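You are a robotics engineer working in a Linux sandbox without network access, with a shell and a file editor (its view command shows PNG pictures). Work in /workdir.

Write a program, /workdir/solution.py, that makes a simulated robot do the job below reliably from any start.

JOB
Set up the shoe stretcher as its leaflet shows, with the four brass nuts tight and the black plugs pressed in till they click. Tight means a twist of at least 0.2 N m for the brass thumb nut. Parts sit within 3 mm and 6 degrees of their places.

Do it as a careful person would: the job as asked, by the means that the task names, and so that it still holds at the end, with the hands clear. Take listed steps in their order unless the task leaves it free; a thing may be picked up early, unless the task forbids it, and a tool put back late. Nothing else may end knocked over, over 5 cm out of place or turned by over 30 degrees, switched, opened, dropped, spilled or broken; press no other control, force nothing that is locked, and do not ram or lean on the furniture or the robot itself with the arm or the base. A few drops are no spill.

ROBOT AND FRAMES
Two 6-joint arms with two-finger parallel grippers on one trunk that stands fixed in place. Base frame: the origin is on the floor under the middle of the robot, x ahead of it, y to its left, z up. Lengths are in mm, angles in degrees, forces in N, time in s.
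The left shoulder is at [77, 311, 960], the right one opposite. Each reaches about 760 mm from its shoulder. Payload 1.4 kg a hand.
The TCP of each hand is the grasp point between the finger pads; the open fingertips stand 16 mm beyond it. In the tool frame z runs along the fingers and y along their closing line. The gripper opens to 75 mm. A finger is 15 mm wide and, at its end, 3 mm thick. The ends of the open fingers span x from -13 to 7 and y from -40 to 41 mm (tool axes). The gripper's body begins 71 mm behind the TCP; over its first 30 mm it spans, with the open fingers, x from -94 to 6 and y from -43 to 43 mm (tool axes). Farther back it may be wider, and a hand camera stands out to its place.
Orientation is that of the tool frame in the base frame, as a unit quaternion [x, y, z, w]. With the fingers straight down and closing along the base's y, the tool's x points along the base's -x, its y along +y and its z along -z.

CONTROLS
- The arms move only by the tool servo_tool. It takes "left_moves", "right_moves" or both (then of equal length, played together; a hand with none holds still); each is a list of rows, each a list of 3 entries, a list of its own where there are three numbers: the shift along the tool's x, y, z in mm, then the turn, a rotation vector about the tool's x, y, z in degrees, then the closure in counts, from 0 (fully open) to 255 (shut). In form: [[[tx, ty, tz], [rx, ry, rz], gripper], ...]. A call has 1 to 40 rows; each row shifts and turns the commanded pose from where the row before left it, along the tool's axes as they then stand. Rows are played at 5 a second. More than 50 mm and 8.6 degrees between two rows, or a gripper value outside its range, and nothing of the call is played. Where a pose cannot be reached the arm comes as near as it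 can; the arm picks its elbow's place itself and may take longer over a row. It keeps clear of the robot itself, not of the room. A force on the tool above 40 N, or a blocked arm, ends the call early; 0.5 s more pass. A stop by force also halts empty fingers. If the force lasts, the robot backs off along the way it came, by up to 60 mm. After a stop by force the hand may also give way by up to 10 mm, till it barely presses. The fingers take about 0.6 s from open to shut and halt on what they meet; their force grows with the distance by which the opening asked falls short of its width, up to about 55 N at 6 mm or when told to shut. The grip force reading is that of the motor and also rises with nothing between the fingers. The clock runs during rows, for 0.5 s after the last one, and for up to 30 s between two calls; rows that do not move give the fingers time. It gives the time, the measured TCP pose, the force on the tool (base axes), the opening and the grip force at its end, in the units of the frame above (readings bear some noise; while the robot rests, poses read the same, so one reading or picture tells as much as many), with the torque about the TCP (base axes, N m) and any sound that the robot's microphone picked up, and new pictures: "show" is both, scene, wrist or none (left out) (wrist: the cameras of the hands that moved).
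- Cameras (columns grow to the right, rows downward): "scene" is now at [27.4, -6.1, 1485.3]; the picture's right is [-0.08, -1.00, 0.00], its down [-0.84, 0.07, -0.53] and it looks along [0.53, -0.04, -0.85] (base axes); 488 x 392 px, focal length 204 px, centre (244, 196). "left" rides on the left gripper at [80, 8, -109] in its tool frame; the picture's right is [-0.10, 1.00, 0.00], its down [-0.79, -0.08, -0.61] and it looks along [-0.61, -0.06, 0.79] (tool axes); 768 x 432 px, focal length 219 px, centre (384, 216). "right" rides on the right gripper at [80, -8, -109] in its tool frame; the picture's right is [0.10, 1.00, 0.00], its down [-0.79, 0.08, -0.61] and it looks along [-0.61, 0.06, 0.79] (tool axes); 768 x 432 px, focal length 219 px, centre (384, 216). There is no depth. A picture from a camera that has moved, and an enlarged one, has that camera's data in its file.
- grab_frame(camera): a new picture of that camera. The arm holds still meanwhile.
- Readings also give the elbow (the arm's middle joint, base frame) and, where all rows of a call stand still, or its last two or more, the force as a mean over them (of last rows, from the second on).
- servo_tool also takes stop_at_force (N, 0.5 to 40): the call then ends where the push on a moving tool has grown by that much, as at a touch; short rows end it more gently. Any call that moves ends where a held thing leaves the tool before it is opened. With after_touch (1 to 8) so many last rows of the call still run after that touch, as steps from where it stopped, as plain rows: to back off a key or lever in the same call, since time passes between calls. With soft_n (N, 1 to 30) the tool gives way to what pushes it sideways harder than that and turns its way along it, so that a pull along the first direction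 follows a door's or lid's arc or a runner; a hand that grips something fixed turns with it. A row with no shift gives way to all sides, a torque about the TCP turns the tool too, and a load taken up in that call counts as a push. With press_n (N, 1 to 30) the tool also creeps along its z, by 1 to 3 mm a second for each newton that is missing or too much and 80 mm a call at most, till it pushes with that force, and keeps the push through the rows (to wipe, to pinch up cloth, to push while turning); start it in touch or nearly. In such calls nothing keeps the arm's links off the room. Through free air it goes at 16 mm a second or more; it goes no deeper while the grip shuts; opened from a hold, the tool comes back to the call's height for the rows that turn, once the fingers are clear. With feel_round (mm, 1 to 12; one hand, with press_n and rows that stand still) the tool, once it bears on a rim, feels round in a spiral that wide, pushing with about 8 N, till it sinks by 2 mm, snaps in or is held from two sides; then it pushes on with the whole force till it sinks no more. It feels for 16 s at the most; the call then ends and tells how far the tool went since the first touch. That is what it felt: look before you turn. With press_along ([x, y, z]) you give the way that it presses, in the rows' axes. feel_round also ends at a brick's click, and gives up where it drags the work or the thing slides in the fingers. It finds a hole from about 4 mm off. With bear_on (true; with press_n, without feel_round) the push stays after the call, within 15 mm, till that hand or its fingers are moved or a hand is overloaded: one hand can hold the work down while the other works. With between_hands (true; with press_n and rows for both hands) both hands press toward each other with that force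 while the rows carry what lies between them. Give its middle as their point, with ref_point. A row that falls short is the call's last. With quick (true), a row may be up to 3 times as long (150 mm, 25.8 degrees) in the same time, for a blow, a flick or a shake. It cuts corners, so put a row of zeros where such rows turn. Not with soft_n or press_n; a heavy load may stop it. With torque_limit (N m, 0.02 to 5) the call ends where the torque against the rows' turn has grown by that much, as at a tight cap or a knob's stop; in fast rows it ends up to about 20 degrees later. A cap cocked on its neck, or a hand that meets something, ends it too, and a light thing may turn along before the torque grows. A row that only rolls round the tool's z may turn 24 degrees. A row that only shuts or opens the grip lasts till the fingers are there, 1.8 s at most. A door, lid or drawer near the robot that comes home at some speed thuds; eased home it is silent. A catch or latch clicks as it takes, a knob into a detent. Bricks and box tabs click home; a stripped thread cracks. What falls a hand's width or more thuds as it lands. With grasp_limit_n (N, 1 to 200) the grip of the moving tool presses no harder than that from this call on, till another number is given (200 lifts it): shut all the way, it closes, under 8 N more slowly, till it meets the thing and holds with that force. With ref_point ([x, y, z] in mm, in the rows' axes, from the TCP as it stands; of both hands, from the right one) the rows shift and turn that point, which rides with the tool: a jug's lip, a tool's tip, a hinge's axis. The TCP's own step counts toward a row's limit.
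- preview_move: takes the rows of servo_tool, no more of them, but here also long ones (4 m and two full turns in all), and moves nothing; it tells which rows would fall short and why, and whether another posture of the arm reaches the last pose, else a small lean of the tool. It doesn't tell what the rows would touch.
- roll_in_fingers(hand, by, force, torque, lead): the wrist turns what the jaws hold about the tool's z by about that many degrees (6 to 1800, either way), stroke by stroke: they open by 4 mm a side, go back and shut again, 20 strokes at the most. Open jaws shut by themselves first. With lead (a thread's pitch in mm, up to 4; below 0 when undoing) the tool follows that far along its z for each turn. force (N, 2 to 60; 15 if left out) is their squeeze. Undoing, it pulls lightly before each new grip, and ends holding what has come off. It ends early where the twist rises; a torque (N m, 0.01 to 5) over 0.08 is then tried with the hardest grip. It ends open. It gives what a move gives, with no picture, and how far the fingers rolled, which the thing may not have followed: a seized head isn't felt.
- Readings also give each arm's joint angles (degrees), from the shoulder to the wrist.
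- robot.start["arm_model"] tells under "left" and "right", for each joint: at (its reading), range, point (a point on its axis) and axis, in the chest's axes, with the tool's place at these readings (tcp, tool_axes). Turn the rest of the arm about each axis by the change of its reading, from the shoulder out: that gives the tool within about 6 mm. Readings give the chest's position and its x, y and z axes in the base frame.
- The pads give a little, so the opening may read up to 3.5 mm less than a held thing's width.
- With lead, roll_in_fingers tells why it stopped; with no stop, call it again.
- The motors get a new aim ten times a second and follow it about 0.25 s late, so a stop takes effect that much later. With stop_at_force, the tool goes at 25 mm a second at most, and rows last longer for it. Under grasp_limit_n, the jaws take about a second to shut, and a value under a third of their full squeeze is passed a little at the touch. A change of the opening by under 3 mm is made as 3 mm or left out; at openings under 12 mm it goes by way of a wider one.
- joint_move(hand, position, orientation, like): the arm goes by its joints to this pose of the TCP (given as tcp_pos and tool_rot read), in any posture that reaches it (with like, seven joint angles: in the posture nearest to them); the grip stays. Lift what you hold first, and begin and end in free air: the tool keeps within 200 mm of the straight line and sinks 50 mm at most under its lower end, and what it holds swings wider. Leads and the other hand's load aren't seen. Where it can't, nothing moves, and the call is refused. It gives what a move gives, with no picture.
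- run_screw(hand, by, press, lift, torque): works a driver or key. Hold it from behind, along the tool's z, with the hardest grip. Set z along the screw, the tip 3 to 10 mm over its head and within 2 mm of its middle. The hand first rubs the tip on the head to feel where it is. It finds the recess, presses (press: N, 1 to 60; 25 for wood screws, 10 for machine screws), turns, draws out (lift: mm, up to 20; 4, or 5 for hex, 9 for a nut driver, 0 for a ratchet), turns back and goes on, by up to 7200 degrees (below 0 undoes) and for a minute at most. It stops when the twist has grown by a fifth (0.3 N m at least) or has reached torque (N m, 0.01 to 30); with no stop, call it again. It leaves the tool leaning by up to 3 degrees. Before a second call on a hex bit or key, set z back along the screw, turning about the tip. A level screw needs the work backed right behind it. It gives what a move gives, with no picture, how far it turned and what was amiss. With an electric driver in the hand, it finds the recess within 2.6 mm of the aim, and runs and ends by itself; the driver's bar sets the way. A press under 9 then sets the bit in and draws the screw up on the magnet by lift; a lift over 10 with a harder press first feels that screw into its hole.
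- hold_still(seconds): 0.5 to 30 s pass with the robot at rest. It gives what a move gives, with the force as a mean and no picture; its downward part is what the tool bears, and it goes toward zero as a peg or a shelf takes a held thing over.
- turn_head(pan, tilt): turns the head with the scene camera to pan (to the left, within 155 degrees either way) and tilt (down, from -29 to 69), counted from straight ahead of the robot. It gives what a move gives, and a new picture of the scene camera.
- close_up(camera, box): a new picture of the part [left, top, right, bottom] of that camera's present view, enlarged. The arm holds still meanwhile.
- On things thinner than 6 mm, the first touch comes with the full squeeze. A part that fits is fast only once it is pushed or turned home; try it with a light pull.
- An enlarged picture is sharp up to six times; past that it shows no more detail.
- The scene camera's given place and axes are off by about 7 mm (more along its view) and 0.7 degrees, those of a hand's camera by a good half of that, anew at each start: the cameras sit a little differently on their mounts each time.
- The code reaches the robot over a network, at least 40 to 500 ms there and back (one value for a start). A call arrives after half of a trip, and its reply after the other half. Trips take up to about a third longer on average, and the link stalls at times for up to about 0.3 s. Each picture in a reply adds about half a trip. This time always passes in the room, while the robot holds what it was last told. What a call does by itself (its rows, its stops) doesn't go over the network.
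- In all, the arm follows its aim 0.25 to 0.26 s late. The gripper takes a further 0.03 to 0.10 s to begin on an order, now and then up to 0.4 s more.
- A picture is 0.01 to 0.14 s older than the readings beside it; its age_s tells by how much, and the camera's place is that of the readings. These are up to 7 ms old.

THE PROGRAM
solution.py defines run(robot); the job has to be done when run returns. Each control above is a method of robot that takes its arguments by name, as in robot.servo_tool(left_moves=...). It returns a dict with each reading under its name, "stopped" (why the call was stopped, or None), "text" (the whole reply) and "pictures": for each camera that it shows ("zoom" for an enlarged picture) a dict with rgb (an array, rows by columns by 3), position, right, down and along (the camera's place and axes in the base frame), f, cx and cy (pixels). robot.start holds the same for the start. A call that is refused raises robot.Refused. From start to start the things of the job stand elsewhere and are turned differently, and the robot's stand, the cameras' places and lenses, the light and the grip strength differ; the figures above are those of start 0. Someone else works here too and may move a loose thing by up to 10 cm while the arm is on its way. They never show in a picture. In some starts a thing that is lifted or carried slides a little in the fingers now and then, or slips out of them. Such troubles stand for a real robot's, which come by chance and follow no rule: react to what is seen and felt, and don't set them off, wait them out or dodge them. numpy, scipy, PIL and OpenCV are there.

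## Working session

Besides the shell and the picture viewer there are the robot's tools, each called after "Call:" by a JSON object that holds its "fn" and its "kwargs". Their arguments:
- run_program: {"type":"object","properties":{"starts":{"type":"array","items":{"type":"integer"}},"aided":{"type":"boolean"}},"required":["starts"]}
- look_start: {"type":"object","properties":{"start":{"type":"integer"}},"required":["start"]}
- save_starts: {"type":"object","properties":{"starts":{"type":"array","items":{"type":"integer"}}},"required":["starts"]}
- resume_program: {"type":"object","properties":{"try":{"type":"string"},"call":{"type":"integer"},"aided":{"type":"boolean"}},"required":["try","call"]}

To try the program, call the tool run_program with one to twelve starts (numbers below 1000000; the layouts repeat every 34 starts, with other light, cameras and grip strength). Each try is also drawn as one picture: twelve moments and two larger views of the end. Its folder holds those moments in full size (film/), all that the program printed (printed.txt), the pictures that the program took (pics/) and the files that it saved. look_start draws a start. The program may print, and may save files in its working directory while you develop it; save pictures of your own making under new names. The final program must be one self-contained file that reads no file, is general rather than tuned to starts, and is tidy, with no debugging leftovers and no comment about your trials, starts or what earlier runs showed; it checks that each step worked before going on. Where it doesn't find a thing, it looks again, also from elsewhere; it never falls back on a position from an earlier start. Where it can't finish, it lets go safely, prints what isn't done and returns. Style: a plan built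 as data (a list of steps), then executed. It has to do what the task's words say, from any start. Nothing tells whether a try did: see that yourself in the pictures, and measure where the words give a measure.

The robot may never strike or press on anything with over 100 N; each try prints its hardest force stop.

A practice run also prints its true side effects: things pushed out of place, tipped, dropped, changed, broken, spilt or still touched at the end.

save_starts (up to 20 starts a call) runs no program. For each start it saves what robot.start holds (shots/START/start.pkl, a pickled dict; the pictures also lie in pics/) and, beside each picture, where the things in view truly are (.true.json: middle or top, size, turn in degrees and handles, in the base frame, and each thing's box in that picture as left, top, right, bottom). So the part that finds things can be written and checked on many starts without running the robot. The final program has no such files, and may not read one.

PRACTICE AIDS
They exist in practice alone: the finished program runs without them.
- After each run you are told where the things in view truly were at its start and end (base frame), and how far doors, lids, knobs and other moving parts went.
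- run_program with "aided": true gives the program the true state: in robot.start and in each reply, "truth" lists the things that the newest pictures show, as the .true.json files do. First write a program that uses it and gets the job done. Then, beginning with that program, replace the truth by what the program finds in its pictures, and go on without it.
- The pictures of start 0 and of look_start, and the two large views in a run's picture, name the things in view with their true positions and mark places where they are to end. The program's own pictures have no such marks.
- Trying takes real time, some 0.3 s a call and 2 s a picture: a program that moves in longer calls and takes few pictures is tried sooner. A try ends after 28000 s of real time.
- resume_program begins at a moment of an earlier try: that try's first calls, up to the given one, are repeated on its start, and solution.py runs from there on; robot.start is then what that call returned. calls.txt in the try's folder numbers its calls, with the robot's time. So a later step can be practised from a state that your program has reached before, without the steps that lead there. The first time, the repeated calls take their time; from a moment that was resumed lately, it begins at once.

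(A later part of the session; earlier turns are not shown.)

View /workdir/v/a.png

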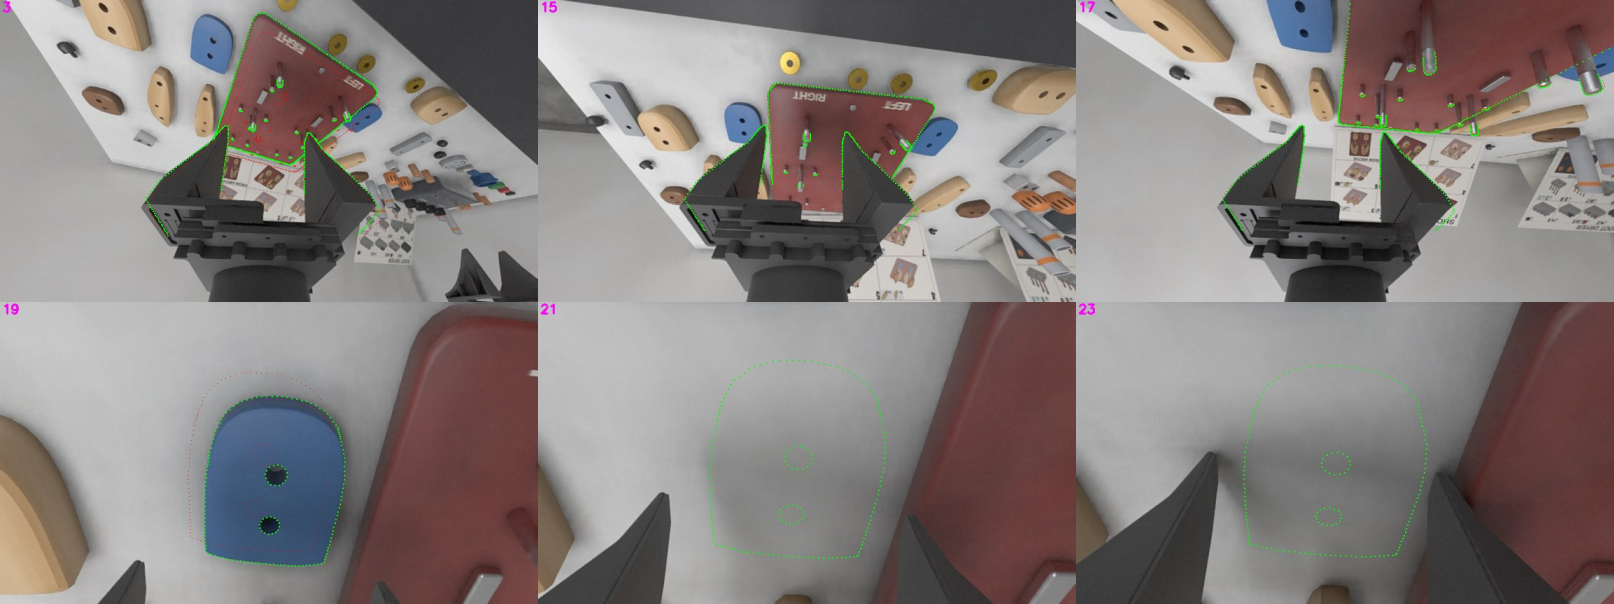

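```bash
cd /workdir; ls; wc -l src/* dev/lab.py; cat src/a_geometry.py src/b_shapes.py
```

```text
build.py
dev
mont.py
pics
runs
shots
solution.py
src
start0
v
  150 src/a_geometry.py
  109 src/b_shapes.py
  140 src/c_vision.py
  259 src/d_arm.py
   65 dev/lab.py
  723 total
import cv2
import numpy as np
from scipy import ndimage
from scipy.spatial import ConvexHull
from scipy.spatial.transform import Rotation

# ---------------------------------------------------------------- geometry
# Poses are 4 x 4 matrices (or stacks of them); mm and degrees throughout.


def unit(v):
    return v / np.maximum(np.linalg.norm(v, axis=-1, keepdims=True), 1e-12)


def ramp(x, zero, one):
    return np.clip((x - zero) / (one - zero), 0, 1)


def wrap(angle):
    return (angle + 180) % 360 - 180


def shift(x=0., y=0., z=0.):
    pose = np.zeros(np.broadcast(x, y, z).shape + (4, 4)) + np.eye(4)
    pose[..., 0, 3], pose[..., 1, 3], pose[..., 2, 3] = x, y, z
    return pose


def turn(axis, angle):
    i, j = {"x": (1, 2), "y": (2, 0), "z": (0, 1)}[axis]
    c, s = np.cos(np.radians(angle)), np.sin(np.radians(angle))
    pose = np.zeros(np.shape(angle) + (4, 4)) + np.eye(4)
    pose[..., i, i], pose[..., i, j], pose[..., j, i], pose[..., j, j] = c, -s, s, c
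    return pose


def frame(axes, origin):
    pose = np.zeros(np.shape(axes)[:-2] + (4, 4)) + np.eye(4)
    pose[..., :3, :3], pose[..., :3, 3] = axes, origin
    return pose


def inv(pose):
    axes = np.swapaxes(pose[..., :3, :3], -1, -2)
    return frame(axes, -(axes @ pose[..., :3, 3:])[..., 0])


def at(pose, points):
    return np.asarray(points, float) @ np.swapaxes(pose[..., :3, :3], -1, -2) + (
        pose[:3, 3] if pose.ndim == 2 else pose[..., None, :3, 3])


def twist(six):
    """The pose with this shift and rotation vector."""
    six = np.asarray(six, float)
    axes = Rotation.from_rotvec(six[..., 3:].reshape(-1, 3), degrees=True).as_matrix()
    return frame(axes.reshape(six.shape[:-1] + (3, 3)), six[..., :3])


def untwist(pose):
    vector = Rotation.from_matrix(pose[..., :3, :3].reshape(-1, 3, 3)).as_rotvec(degrees=True)
    return np.concatenate([pose[..., :3, 3], vector.reshape(pose.shape[:-2] + (3,))], -1)


def spread(*deviations):
    return np.diag(np.square(np.array(deviations, float)))


def carried(covariance, pose):
    """The covariance of a small twist of a frame, as felt by a frame at pose in it."""
    axes, (x, y, z) = pose[:3, :3].T, np.radians(pose[:3, 3])
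    lever = np.array([[0, z, -y], [-z, 0, x], [y, -x, 0]])
    carry = np.block([[axes, axes @ lever], [np.zeros((3, 3)), axes]])
    return carry @ covariance @ carry.T


def heading(pose):
    return np.degrees(np.arctan2(pose[..., 1, 0], pose[..., 0, 0]))


def lean(pose):
    return np.degrees(np.arccos(np.clip(pose[..., 2, 2], -1, 1)))


def circle(radius, z, x=0., y=0., n=24):
    a = np.arange(n) * 2 * np.pi / n
    return np.c_[x + radius * np.cos(a), y + radius * np.sin(a), np.full(n, float(z))]


def lathe(profile, x=0., y=0., n=24):
    return np.vstack([circle(radius, z, x, y, n) for radius, z in profile])


def box(xs, ys, zs):
    return np.array([(x, y, z) for x in xs for y in ys for z in zs], float)


class Solid:
    """A convex piece, with points sampled along its edges."""

    def __init__(self, points, stuff=None, step=2.):
        hull = ConvexHull(points)
        self.stuff, self.points = stuff, hull.points[hull.vertices]
        self.planes = hull.equations[np.unique(hull.equations.round(4), axis=0, return_index=True)[1]]
        self.centre = (self.points.min(0) + self.points.max(0)) / 2
        self.radius = np.linalg.norm(self.points - self.centre, axis=1).max()
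        face, k = np.nonzero(hull.neighbors > np.arange(len(hull.neighbors))[:, None])
        one, two = hull.equations[face, :3], hull.equations[hull.neighbors[face, k], :3]
        a, b = (hull.points[hull.simplices[face, (k + i) % 3]] for i in (1, 2))
        length = np.linalg.norm(b - a, axis=1)
        count = np.ceil(length / step).astype(int) * ((one * two).sum(1) < 1 - 1e-7)
        edge = np.repeat(np.arange(len(a)), count)
        part = (np.arange(len(edge)) - np.repeat(np.cumsum(count) - count, count) + .5) / count[edge]
        self.samples = a[edge] + part[:, None] * (b - a)[edge]
        self.along, self.length = unit(b - a)[edge], length[edge] / count[edge]
        self.one, self.two = one[edge], two[edge]

    def outline(self, eye):
        """Points, directions, outward directions and lengths of the outline as seen from eye."""
        ray = eye - self.samples
        k = ((self.one * ray).sum(1) > 0) != ((self.two * ray).sum(1) > 0)
        return self.samples[k], self.along[k], (self.one + self.two)[k], self.length[k]

    def hides(self, eye, points, grow):
        ray = points - eye
        t = np.clip(((self.centre - eye) * ray).sum(1) / (ray * ray).sum(1), 0, 1)
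        near = np.linalg.norm(eye + t[:, None] * ray - self.centre, axis=1) < self.radius + grow
        if near.any():
            rate = ray[near] @ self.planes[:, :3].T
            rate[np.abs(rate) < 1e-9] = 1e-9
            t = (grow - self.planes[:, :3] @ eye - self.planes[:, 3]) / rate
            near[near] = np.where(rate < 0, t, 0).max(1) < np.minimum(np.where(rate > 0, t, 1).min(1), 1)
        return near


class Shape:
    """Convex pieces and the mouths of holes (x, y, radius) in a top face of height top(x)."""

    def __init__(self, solids, holes=(), top=None):
        self.solids, self.holes = solids, np.array(holes, float).reshape(-1, 3)
        self.points = np.vstack([solid.points for solid in solids])
        self.centre = (self.points.min(0) + self.points.max(0)) / 2
        self.radius = np.linalg.norm(self.points - self.centre, axis=1).max()
        self.top, self.rims = top, []
        for x, y, radius in holes:
            rim, out = circle(radius, 0, x, y, 16), circle(1, 0, n=16)
            rim[:, 2] = top(rim[:, 0])
            out[:, 2] = top(rim[:, 0] + out[:, 0]) - rim[:, 2]
            along = unit(np.roll(rim, -1, 0) - np.roll(rim, 1, 0))
            self.rims.append((rim, along, out, np.full(16, radius * np.pi / 8)))


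# ---------------------------------------------------------------- the kit
# The world frame is the base plate's: origin in the middle of its top, x away from the robot.
# A wooden or metal part has its origin at the foot of its rear hole and x toward its toe.

TABLE = -17.
PIN_HOLE, PLUG_HOLE = 4.45, 3.35
STRETCHER = 66.
HEEL_POST, INSTEP_POST, POST_TOP = -108., -8., 62.
DOWEL_TOP, PIN_TOP = 38.6, 16.6
INNER_PIN, OUTER_PIN = (-3., 39.), (-3., 95.)


def block(stuff, outline, height, slopes, rounding, holes, side=1):
    """A prism whose top falls off from given x on and whose upper edge is rounded."""
    def top(x):
        return height - sum(slope * np.maximum(0, x - start) for start, slope in slopes) + 0 * x

    rim = np.array(outline, float)
    ahead = unit(np.roll(rim, -1, 0) - rim)
    behind = np.roll(ahead, 1, 0)
    out = (ahead + behind)[:, ::-1] * (-1, 1) / (1 + (ahead * behind).sum(1))[:, None]
    out /= np.maximum(1, np.linalg.norm(out, axis=1, keepdims=True) / 1.5)
    layers = [np.c_[rim, 0 * rim[:, 0]]]
    for inset, drop in ((0, 1), (.3, .3), (1, 0)) if rounding[0] > 1 else ((0, 1), (1, 0)):
        ring = rim - inset * rounding[0] * out
        layers.append(np.c_[ring, top(ring[:, 0]) - drop * rounding[1]])
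    return Shape([Solid(np.vstack(layers) * (1, side, 1), stuff)], [(x, side * y, r) for x, y, r in holes], top)


def mirrored(half):
    return half + [(x, -y) for x, y in half[::-1] if y]


def outer_toe(side):
    outline = [(-17.3, 2), (-14.2, 11.8), (.1, 14.2), (21, 17.5), (35.5, 18.8), (50.2, 18.4), (66.5, 16),
               (78.2, 12.9), (89.9, 8.7), (100.5, 3.7), (110.8, -2.3), (123.1, -12), (129.4, -22),
               (128.6, -26.8), (101.2, -27.4), (74.4, -26.8), (59.8, -25.3), (47.1, -23.3), (19.4, -18.4),
               (-.8, -13.8), (-13.3, -7.6)]
    holes = [(0, 0, PIN_HOLE), (95, -11, PIN_HOLE), (59.3, 0, PLUG_HOLE)]
    return block("wood", outline, 26, [(70, .08), (104, .12)], (4.6, 3.1), holes, side)


def inner_toe(side):
    outline = [(-17.2, 1), (-14.5, 6.8), (-1.1, 12.1), (19.1, 17), (46.2, 21.3), (62.7, 23.6), (75.9, 24.2),
               (100, 24.5), (123.1, 24), (135.2, 22.7), (136.2, 7.7), (128.2, -3), (117, -9.4), (106, -13.7),
               (92.6, -15.9), (79.8, -17), (69, -17.2), (54.5, -17.3), (37.8, -16.5), (9.3, -12.9), (-14.6, -9)]
    holes = [(0, 0, PIN_HOLE), (101, 5, PIN_HOLE), (67.2, .7, PLUG_HOLE)]
    return block("wood", outline, 26, [(76, .09), (92, .1)], (3.7, 2.8), holes, side)


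HEEL = mirrored([(-26.1, 0), (-25.1, 9.6), (-22.3, 17), (-17.1, 22.8), (-9.4, 26.3), (0, 28.2), (11, 29),
                 (28.6, 28.9), (42.7, 28.3), (45.5, 16), (46, 0)])
INSTEP = mirrored([(-18.3, 0), (-17.6, 11.6), (-14.3, 20.9), (-9, 27.1), (-1.4, 29), (12, 28.8), (21.8, 28),
                   (35.7, 25.2), (42.4, 18.3), (45.6, 8.4), (46, 0)])
HEEL_HOLES = [(0, 0, PIN_HOLE), (24, 0, PIN_HOLE)]
INSTEP_HOLES = [(0, 0, PIN_HOLE), (22, 0, PIN_HOLE)]

SHAPES = {
    "heel riser": block("blue", HEEL, 12, [], (.5, .5), HEEL_HOLES),
    "heel block": block("wood", HEEL, 34, [], (7.7, 6.8), HEEL_HOLES),
    "instep block": block("brown", INSTEP, 20, [(10.8, .26)], (4.9, 4.2), INSTEP_HOLES),
    "wedge": block("grey", mirrored([(-12.1, 13.6), (31.1, 6.6)]), 26, [], (.6, .7), INSTEP_HOLES),
    "left inner toe": inner_toe(1),
    "right inner toe": inner_toe(-1),
    "left outer toe": outer_toe(1),
    "right outer toe": outer_toe(-1),
    # The plug's origin is under its head, the nut's in its lower face.
    "plug": Shape([Solid(lathe([(9, 0), (9, 7.5), (7.6, 10.3), (4.5, 12)]), "black", 1.5),
                   Solid(lathe([(3, 0), (3, -9.2), (2.2, -10)], n=12), "black", 1.5)]),
    "nut": Shape([Solid(lathe([(13.2, 0), (13.2, 14)]), "brass")], [(0, 0, 4.2)], lambda x: 14 + 0 * x),
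}

PINS = [(x, side * y, top) for side in (1, -1) for x, y, top in (
    (HEEL_POST, STRETCHER, POST_TOP), (HEEL_POST + 24, STRETCHER, DOWEL_TOP),
    (INSTEP_POST, STRETCHER, POST_TOP), (INSTEP_POST + 22, STRETCHER, DOWEL_TOP),
    (*INNER_PIN, PIN_TOP), (98, 44, PIN_TOP), (*OUTER_PIN, PIN_TOP), (92, 84, PIN_TOP))]


def base_plate():
    slab = [lathe([(15, TABLE), (15, -.7), (14.3, 0)], x, y, 16) for x in (-135, 135) for y in (-110, 110)]
    tips = [lathe([(4, top - 15)] * (top == POST_TOP) + [(3.9, top - 1.55), (3.1, top)], x, y, 16)
            for x, y, top in PINS]
    return Shape([Solid(np.vstack(slab), "red", 4)] + [Solid(tip, "steel") for tip in tips])


PLATE = base_plate()
SHAFTS = Shape([Solid(lathe([(4, 0), (4, top)], x, y, 8)) for x, y, top in PINS])


def finger(side, gap):
    """The tip, the root and the rear wing of a finger, from sections (z, x from, x to, inside, outside)."""
    pieces = ([(16, -2.8, 5, .5, 2.2), (14.8, -4.9, 6, .1, 2.8), (4, -14.4, 6, 0, 5.3), (-13, -29.8, 5.9, .8, 7.9)],
              [(-13, -29.8, 5.9, .8, 7.9), (-33, -49, 6, 1.8, 16), (-55, -70, 6, 3, 24), (-66, -70, 6, 3, 24)],
              [(-42, -66, -50, 2, 19), (-52, -94, -50, 3, 24), (-66, -94, -50, 3, 24)])
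    return [np.vstack([box((a, b), side * (gap / 2 + np.array([inside, outside])), (z,))
                       for z, a, b, inside, outside in piece]) for piece in pieces]


PALM = box((-94, 6.5), (-42, 42), (-56, -86))


def hand_shape(gap):
    return Shape([Solid(piece) for side in (1, -1) for piece in finger(side, gap)] + [Solid(PALM)])


def fingers_shape(gap):
    return Shape([Solid(piece, "black") for side in (1, -1) for piece in finger(side, gap)[:2]])
```

```bash
cd /workdir; cat src/c_vision.py src/d_arm.py
```

```text
# ---------------------------------------------------------------- vision


class View:
    """A picture with its lens, white-balanced."""

    def __init__(self, picture, white=None):
        raw = np.asarray(picture["rgb"])
        self.f, self.centre = picture["f"], np.array([picture["cx"], picture["cy"]]) - .5
        self.size = np.array(raw.shape[1::-1])
        self.white = white_of(raw) if white is None else white
        self.rgb = cv2.GaussianBlur(raw.astype(np.float32), (0, 0), .7) / np.float32(self.white)
        u, _, v = np.linalg.svd(np.array([picture["right"], picture["down"], picture["along"]]).T)
        self.given = frame(u @ v, picture["position"])

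    def pixels(self, points):
        return self.f * points[..., :2] / np.maximum(points[..., 2:], 1e-3) + self.centre

    def shows(self, points, margin=4):
        pixels = self.pixels(points)
        return (points[..., 2] > 10) & (pixels > margin).all(-1) & (pixels < self.size - 1 - margin).all(-1)

    def sample(self, pixels):
        pixels = pixels.astype(np.float32)
        return cv2.remap(self.rgb, pixels[..., 0], pixels[..., 1], cv2.INTER_LINEAR, borderMode=cv2.BORDER_REPLICATE)


def white_of(rgb):
    colours = cv2.blur(rgb, (3, 3))[::3, ::3].reshape(-1, 3).astype(float)
    colours = colours[colours.max(1) < 250]
    colours = colours[colours.min(1) >= np.percentile(colours.min(1), 85)]
    return np.median(colours / colours.mean(1, keepdims=True), 0)


def tones(rgb):
    """Hue, saturation and brightness."""
    total = rgb.sum(-1) + 12
    a, b = (rgb[..., 0] - rgb[..., 1]) / total, (rgb[..., 1] - rgb[..., 2]) / total
    return np.degrees(np.arctan2(b, a)), np.hypot(a, b), total / 3 - 4


HUES = {"red": (-45, -25, 12, 22, .04, .11), "wood": (24, 36, 62, 70, .04, .10),
        "brown": (4, 12, 34, 46, .03, .08), "brass": (45, 60, 95, 110, .15, .25),
        "blue": (-165, -150, -105, -90, .06, .16)}


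def likeness(stuff, rgb):
    hue, saturation, brightness = tones(rgb)
    if stuff in HUES:
        a, b, c, d, pale, full = HUES[stuff]
        return np.minimum(ramp(hue, a, b), ramp(hue, d, c)) * ramp(saturation, pale, full)
    if stuff == "steel":
        return ramp(saturation, .17, .06)
    return -1.6 * np.log(brightness + 8)


def find_edges(view, stuff, pixels, normals, reach):
    """How far along its normal each point has an edge with stuff on the inner side, and how clearly."""
    w = 3
    steps = np.arange(-reach - w, reach + w + 1.)
    rgb = view.sample(pixels[:, None] + steps[:, None] * normals[:, None])
    change = np.linalg.norm(rgb[:, w + 1:1 - w] - rgb[:, w - 1:-w - 1], axis=-1)
    if stuff == "grey":
        clear = ramp(change / (rgb[:, w:-w].mean(-1) + 30), 0, .3)
    else:
        sums = np.cumsum(np.pad(likeness(stuff, rgb), ((0, 0), (1, 0))), 1)
        k = np.arange(w, len(steps) - w)
        clear = np.minimum((sums[:, k] - sums[:, k - w] - sums[:, k + w + 1] + sums[:, k + 1]) / w, 1)
    steps, rows = steps[w:-w], np.arange(len(pixels))
    k = (clear * (1 - .4 * (steps / reach) ** 2)).argmax(1)
    strength = ramp(clear[rows, k], .2, .6)
    k = np.clip((change * (np.abs(steps - steps[k][:, None]) <= 1)).argmax(1), 1, len(steps) - 2)
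    a, b, c = change[rows, k - 1], change[rows, k], change[rows, k + 1]
    return steps[k] + np.clip(.5 * (a - c) / np.minimum(a - 2 * b + c, -1e-3), -.6, .6), strength


def visible_edges(view, shape, pose, cover):
    """The shape's outline and hole rims that the view should show, by stuff; cover: (shape, pose) in the way."""
    eye = inv(pose)[:3, 3]
    groups = [(solid.stuff, solid.outline(eye)) for solid in shape.solids]
    groups += [("hole", rim) for rim in shape.rims if unit(eye - rim[0][0])[2] > .25]
    stuffs = np.concatenate([np.full(len(group[0]), stuff, "U5") for stuff, group in groups])
    owner = np.concatenate([np.full(len(group[0]), i) for i, (_, group) in enumerate(groups)])
    points, along, out, length = (np.concatenate(column) for column in zip(*(group for _, group in groups)))
    keep = view.shows(at(pose, points))
    keep &= (stuffs != "steel") | (out[:, 2] > -.5)
    for i, solid in enumerate(shape.solids if len(shape.solids) > 1 else ()):
        test = keep & (owner != i)
        keep[test] = ~solid.hides(eye, points[test], .4)
        if solid.stuff == "black":
            keep[test & keep] = ~solid.hides(eye, eye + 2 * (points[test & keep] - eye), .4)
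    for other, other_pose in cover:
        into = inv(other_pose) @ pose
        for solid in other.solids:
            keep[keep] = ~solid.hides(at(into, eye), at(into, points[keep]), 1.)
    return stuffs[keep], points[keep], along[keep], out[keep], length[keep]


class Fit:
    """A pose of a shape in a camera: what the picture tells of it, and how much of the outline bears it out."""

    def __init__(self, pose, told=np.zeros((6, 6)), share=0., length=0., holes=0.):
        self.pose, self.told, self.share, self.length, self.holes = pose, told, share, length, holes


def track(view, shape, guess, doubt, cover=(), widths=(6, 3, 1.5, 1)):
    """Fits the shape's pose in the camera to the picture's edges, searching within widths (mm) in turn."""
    pose, prior, fit = guess, np.linalg.inv(doubt), Fit(guess)
    for width in widths:
        stuffs, points, along, out, length = visible_edges(view, shape, pose, cover)
        if len(points) < 6:
            return Fit(pose)
        seen = at(pose, points)
        normals = np.cross(seen, along @ pose[:3, :3].T)
        normals = unit(normals[:, :2] * np.sign((normals * (out @ pose[:3, :3].T)).sum(1))[:, None])
        pixels, scale = view.pixels(seen), view.f / seen[:, 2]
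        strength = np.zeros(len(points))
        for stuff in np.unique(stuffs):
            k = stuffs == stuff
            reach = min(width, 4 if stuff == "hole" else 8 if stuff == "steel" else width) * np.median(scale[k])
            offset, strength[k] = find_edges(view, stuff, pixels[k], normals[k], int(np.clip(reach, 2, 60)))
            pixels[k] += offset[:, None] * normals[k]
        strength *= (stuffs != "steel") | (width <= 8)
        length = length * np.linalg.norm(np.cross(unit(seen), along @ pose[:3, :3].T), axis=1)
        noise = np.hypot(.35, scale * max(.2, width / 5))
        weight = strength * length / np.where(stuffs == "red", 12, np.where(np.isin(stuffs, ("hole", "steel")), 3, 6))
        for _ in range(4):
            seen = at(pose, points)
            miss = ((pixels - view.pixels(seen)) * normals).sum(1)
            pull = np.c_[normals, -(normals * seen[:, :2]).sum(1) / seen[:, 2]] * view.f / seen[:, 2:] @ pose[:3, :3]
            slope = np.c_[pull, np.radians(np.cross(points, pull))]
            trust = weight / noise ** 2 / (1 + (miss / noise / 2) ** 2) ** 2
            told = slope.T @ (trust[:, None] * slope)
            pose = pose @ twist(np.linalg.solve(told + prior, slope.T @ (trust * miss) - prior @ untwist(inv(guess) @ pose)))
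        agree = length * (strength > .3) * (np.abs(miss) < .6 + .5 * scale)
        rims = np.isin(stuffs, ("hole", "steel"))
        fit = Fit(pose, told, agree.sum() / length.sum(), agree.sum(), agree[rims].sum() / max(length[rims].sum(), 1))
    return fit


# ---------------------------------------------------------------- the arms

SIDES = {"left": -1, "right": 1}
LOWEST = np.array([-148, -88, 20, -88, 2, -118.])
HIGHEST = np.array([173, 118, 175, 88, 178, 118.])
UPPER_ARM, FOREARM, ELBOW_OFFSET, WRIST, TCP = 264., 245., 60., 74., (44., 0., 166.4)
MASSES = ((1, (0, 0, 130), 1.4), (2, (-50, 0, 125), 1.), (3, (0, 0, 50), .45), (4, (0, 0, 30), .4),
          (5, (0, 0, 70), .7))


def links(sign, q):
    """The frames of the six links and of the tool, in the robot's base frame."""
    steps = (shift(60, -300 * sign, 960) @ turn("z", sign * q[..., 0]), shift(x=20) @ turn("y", q[..., 1]),
             shift(z=UPPER_ARM) @ turn("y", q[..., 2]), shift(-ELBOW_OFFSET, 0, FOREARM) @ turn("y", q[..., 3]),
             shift(z=WRIST) @ turn("x", sign * (q[..., 4] - 90)), turn("z", sign * q[..., 5]), shift(*TCP))
    frames = [steps[0]]
    for step in steps[1:]:
        frames.append(frames[-1] @ step)
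    return frames


def angles(sign, tool):
    """The joint angles for a tool pose in the robot's base frame; NaN beyond reach."""
    wrist = (tool @ shift(*np.negative(TCP)))[..., :3, 3] - (60, -300 * sign, 960)
    swing = np.degrees(np.arctan2(wrist[..., 1], wrist[..., 0]))
    local = turn("z", -swing) @ tool
    aside = -np.degrees(np.arcsin(np.clip(local[..., 1, 2], -1, 1)))
    pitch = np.arctan2(local[..., 0, 2], local[..., 2, 2]) % (2 * np.pi)
    out = np.hypot(wrist[..., 0], wrist[..., 1]) - 20 - WRIST * np.sin(pitch)
    up = wrist[..., 2] - WRIST * np.cos(pitch)
    fore = np.hypot(FOREARM, ELBOW_OFFSET)
    cosine = (out ** 2 + up ** 2 - UPPER_ARM ** 2 - fore ** 2) / (2 * UPPER_ARM * fore)
    bend = np.arccos(np.where(np.abs(cosine) <= 1, cosine, np.nan))
    shoulder = np.degrees(np.arctan2(out, up) - np.arctan2(fore * np.sin(bend), UPPER_ARM + fore * np.cos(bend)))
    elbow = np.degrees(bend + np.arctan2(ELBOW_OFFSET, FOREARM))
    roll = heading(turn("x", -aside) @ turn("y", -np.degrees(pitch)) @ local)
    return np.stack([sign * swing, shoulder, elbow, np.degrees(pitch) - shoulder - elbow, 90 + sign * aside,
                     sign * roll], -1)


def joint_axes(sign, frames):
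    return [factor * link[..., :3, k] for link, k, factor in zip(frames, (2, 1, 1, 1, 0, 2), (sign, 1, 1, 1, sign, sign))]


def gravity(sign, q):
    """The torque (N m) of the arm's weight on each joint."""
    frames = links(sign, q)
    axes, torque = joint_axes(sign, frames), np.zeros(q.shape)
    for k, centre, mass in MASSES:
        place = (frames[k] @ np.append(centre, 1))[..., :3]
        for j in range(1, k + 1):
            arm = place - frames[j][..., :3, 3]
            torque[..., j] += mass * 9.81e-3 * (arm[..., 0] * axes[j][..., 1] - arm[..., 1] * axes[j][..., 0])
    return torque


def within(q, margin=3.):
    return ((q > LOWEST + margin) & (q < HIGHEST - margin)).all(-1)


def hand_pose(yaw, tilt):
    """Fingers down and closing across the heading yaw, leaning by tilt so that they point along it."""
    return turn("z", yaw) @ turn("y", 180 - np.asarray(tilt, float))


class Calibration:
    """Where a hand and its camera truly are for given joint readings, learnt from views of the plate.

    The unknowns: each joint's offset, sag under load and play, the camera's mount, and the arm's base."""

    USUAL = np.r_[np.zeros(6), 0, .06, .06, .45, .45, 0, -.15, -.08, -.02, -.07, -.12, -.08, np.zeros(12)]
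    DOUBT = spread(1, 1.5, 1.5, 2.5, 2.5, 2.5, .001, .05, .05, .25, .25, .001, *[.05] * 6,
                   3, 3, 3, .4, .4, .4, 9, 9, 9, .6, .6, 1)
    WOBBLE = spread(.45, .45, .45, .1, .1, .1)

    def __init__(self, sign, base):
        self.sign, self.base = sign, base
        self.mount = frame(np.array([[.0998 * sign, -.7882, -.6073], [.995, .0791 * sign, .0609 * sign],
                                     [0, -.6103, .7922]]), (80, -7.8 * sign, -109.4))
        self.mount = twist(untwist(self.mount))
        self.values, self.doubt = self.USUAL.copy(), self.DOUBT.copy()
        self.views, self.finger_views = [], []

    def tool(self, q, play, load=None, values=None):
        v = self.values if values is None else values
        load = gravity(self.sign, q) if load is None else load
        true = q + v[..., :6] + v[..., 6:12] * load + v[..., 12:18] * play
        return twist(v[..., 24:30]) @ self.base @ links(self.sign, true)[6]

    def camera(self, values=None):
        return self.mount @ twist((self.values if values is None else values)[..., 18:24])

    def joints(self, tool, play=0.):
        v = self.values
        true = angles(self.sign, inv(twist(v[24:30]) @ self.base) @ tool)
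        return true - v[:6] - v[6:12] * gravity(self.sign, true - v[:6]) - v[12:18] * play

    def varied(self):
        return self.values + np.vstack([np.zeros(30), .01 * np.eye(30)])

    def camera_doubt(self, q, play):
        """The covariance of the camera's pose, in its own frame."""
        cameras = self.tool(q, play, values=self.varied()) @ self.camera(self.varied())
        slope = untwist(inv(cameras[0]) @ cameras[1:]).T / .01
        return slope @ self.doubt @ slope.T + carried(self.WOBBLE, self.mount)

    def learn(self, q, play, fit):
        """Takes in a fit of the plate."""
        wobble = carried(self.WOBBLE, self.mount @ fit.pose)
        told = np.linalg.inv(np.linalg.inv(fit.told + 1e-6 * np.eye(6)) + wobble)
        self.views.append((q, play.copy(), gravity(self.sign, q), fit.pose, np.linalg.cholesky(told).T))
        self.solve()

    def learn_fingers(self, fit):
        """Takes in a fit of the hand's own fingertips."""
        told = np.linalg.inv(np.linalg.inv(fit.told + 1e-6 * np.eye(6)) + spread(.3, .2, .3, .3, .3, .3))
        self.finger_views.append((fit.pose, np.linalg.cholesky(told).T))
        self.solve()

    def solve(self):
        prior = np.linalg.inv(self.DOUBT)
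        for _ in range(3):
            varied, misses = self.varied()[:, None], []
            if self.views:
                q, play, load, pose, root = (np.array(column) for column in zip(*self.views))
                miss = untwist(self.tool(q, play, load, varied) @ self.camera(varied) @ pose)
                misses.append((root @ miss[..., None])[..., 0])
            if self.finger_views:
                pose, root = (np.array(column) for column in zip(*self.finger_views))
                misses.append((root @ untwist(self.camera(varied) @ pose)[..., None])[..., 0])
            miss = np.concatenate(misses, 1)
            slope = ((miss[1:] - miss[0]) / .01).reshape(30, -1).T
            trust = np.repeat(1 / (1 + (miss[0] ** 2).sum(1) / 30), 6)
            self.doubt = np.linalg.inv(prior + slope.T @ (trust[:, None] * slope))
            self.values = self.values - self.doubt @ (slope.T @ (trust * miss[0].ravel()) + prior @ (self.values - self.USUAL))


def lag(sign, q, way):
    """How far a joint's command must lead it to move it that way against its friction."""
    load = gravity(sign, q)
    return way * (np.array([.3, .65, 1., 1.1, 1., .78]) + (0, .11, 0, .1, .1, 0) * np.abs(load)) - (0, .03, 0, 0, 0, 0) * load


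class Arm:
    """One arm: its readings, its commanded pose, and moves that allow for its friction."""

    def __init__(self, link, name):
        self.link, self.name, self.sign = link, name, SIDES[name]
        self.q, self.play, self.grip, self.white = None, np.zeros(6), 0, None
        self.calibration = Calibration(self.sign, np.eye(4))

    def read(self, reply):
        self.measured = frame(Rotation.from_quat(reply[self.name + "_tool_rot"]).as_matrix(), reply[self.name + "_tcp_pos"])
        coarse = np.delete(np.array(reply[self.name + "_joint angles"], float), 2)
        tools = links(self.sign, coarse + np.vstack([np.zeros(6), .01 * np.eye(6)]))[6]
        scale = 1 / np.array([.1, .1, .1, .035, .035, .035])
        slope = (untwist(inv(tools[0]) @ tools[1:]) * scale).T / .01
        miss = untwist(inv(tools[0]) @ self.measured) * scale
        q = coarse + np.linalg.solve(slope.T @ slope + np.eye(6) / .03 ** 2, slope.T @ miss)
        if self.q is None:
            self.command = self.measured
        else:
            self.play = np.clip(self.play + (q - self.q) / .12, -1, 1)
        self.q, self.gap = q, reply[self.name + "_finger_gap"]
        self.force = np.array(reply.get(self.name + "_mean force", reply[self.name + "_force"]))
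        self.torque = np.array(reply[self.name + "_ft_torque"])

    def tool(self):
        return self.calibration.tool(self.q, self.play)

    def camera(self):
        return self.tool() @ self.calibration.camera()

    def send(self, commands, grip=None, rest=2, **options):
        """Plays commanded joint angles, one row each; the reason if the robot stopped."""
        self.grip = self.grip if grip is None else grip
        poses = list(links(self.sign, np.array(commands))[6]) if len(commands) else []
        rows = []
        for pose in poses:
            step = untwist(inv(self.command) @ pose)
            n = int(max(np.linalg.norm(step[:3]) / 45, np.linalg.norm(step[3:]) / 8)) + 1
            for k in range(n, 0, -1):
                step = untwist(inv(self.command) @ pose) / k
                rows.append([step[:3].tolist(), step[3:].tolist(), self.grip])
                self.command = self.command @ twist(step)
        rows += [[[0, 0, 0], [0, 0, 0], self.grip]] * rest
        for first in range(0, len(rows), 40):
            reply = self.link.call("servo_tool", **{self.name + "_moves": rows[first:first + 40]}, **options)
            if reply["stopped"]:
                return reply["stopped"]
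        return None

    def lead(self, path):
        """The commands that take the joints along a path of joint angles."""
        where, way, ways = self.q.copy(), np.zeros(6), []
        for q in path:
            moves = np.abs(q - where) > (.04, .04, .05, .1, .1, .2)
            way = np.where(moves, np.sign(q - where), way)
            where = np.where(moves, q, where)
            ways.append(way)
        return path + lag(self.sign, path, np.array(ways))

    def swing_path(self, start, end, step=30.):
        tools = links(self.sign, start + np.linspace(0, 1, 9)[:, None] * (end - start))[6]
        moves = untwist(inv(tools[:-1]) @ tools[1:])
        length = np.maximum(np.linalg.norm(moves[:, :3], axis=1), 5 * np.linalg.norm(moves[:, 3:], axis=1)).sum()
        return start + np.linspace(0, 1, int(length / step) + 2)[1:, None] * (end - start)

    def line_path(self, start, end, step):
        move = untwist(inv(start) @ end)
        n = int(max(np.linalg.norm(move[:3]), 3 * np.linalg.norm(move[3:])) / step) + 1
        poses = start @ twist(np.linspace(0, 1, n + 1)[:, None] * move)
        path = self.calibration.joints(poses)
        return self.calibration.joints(poses[1:], np.clip(self.play + (path[1:] - path[0]) / .12, -1, 1))

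    def swing(self, q, **options):
        return self.send(self.lead(self.swing_path(self.q, q)), **options)

    def line(self, end, step=8., **options):
        return self.send(self.lead(self.line_path(self.tool(), end, step)), **options)

    def set_grip(self, gap, **options):
        return self.send([], int(round(np.clip(255 * (1 - gap / 75), 0, 255))), **{"rest": 4} | options)

    def look(self, points=None):
        """A picture of the hand's camera, enlarged to the given world points."""
        camera = self.calibration
        if points is None:
            return View(self.link.call("grab_frame", camera=self.name)["pictures"][self.name], self.white)
        return self.link.zoom(self.name, at(inv(self.camera()), points), self.white)


class Link:
    """The robot, with every reply passed on to the arms."""

    def __init__(self, robot):
        self.robot, self.heard = robot, []
        self.lenses = {name: View(picture, np.ones(3)) for name, picture in robot.start["pictures"].items()}
        self.arms = {name: Arm(self, name) for name in SIDES}
        for arm in self.arms.values():
            arm.read(robot.start)

    def call(self, control, **arguments):
        reply = getattr(self.robot, control)(**arguments)
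        if "left_tcp_pos" in reply:
            for arm in self.arms.values():
                arm.read(reply)
        return reply

    def zoom(self, camera, points, white):
        """A picture enlarged to points given in the camera's frame."""
        lens = self.lenses[camera]
        pixels = np.clip(lens.pixels(points), 0, lens.size)
        half = lens.size * np.clip((np.ptp(pixels, axis=0) / lens.size).max(), 1 / 6, 1) / 2
        middle = np.clip((pixels.min(0) + pixels.max(0)) / 2, half, lens.size - half)
        corners = [int(round(v)) for v in (*(middle - half), *(middle + half))]
        return View(self.call("close_up", camera=camera, box=corners)["pictures"]["zoom"], white)
```

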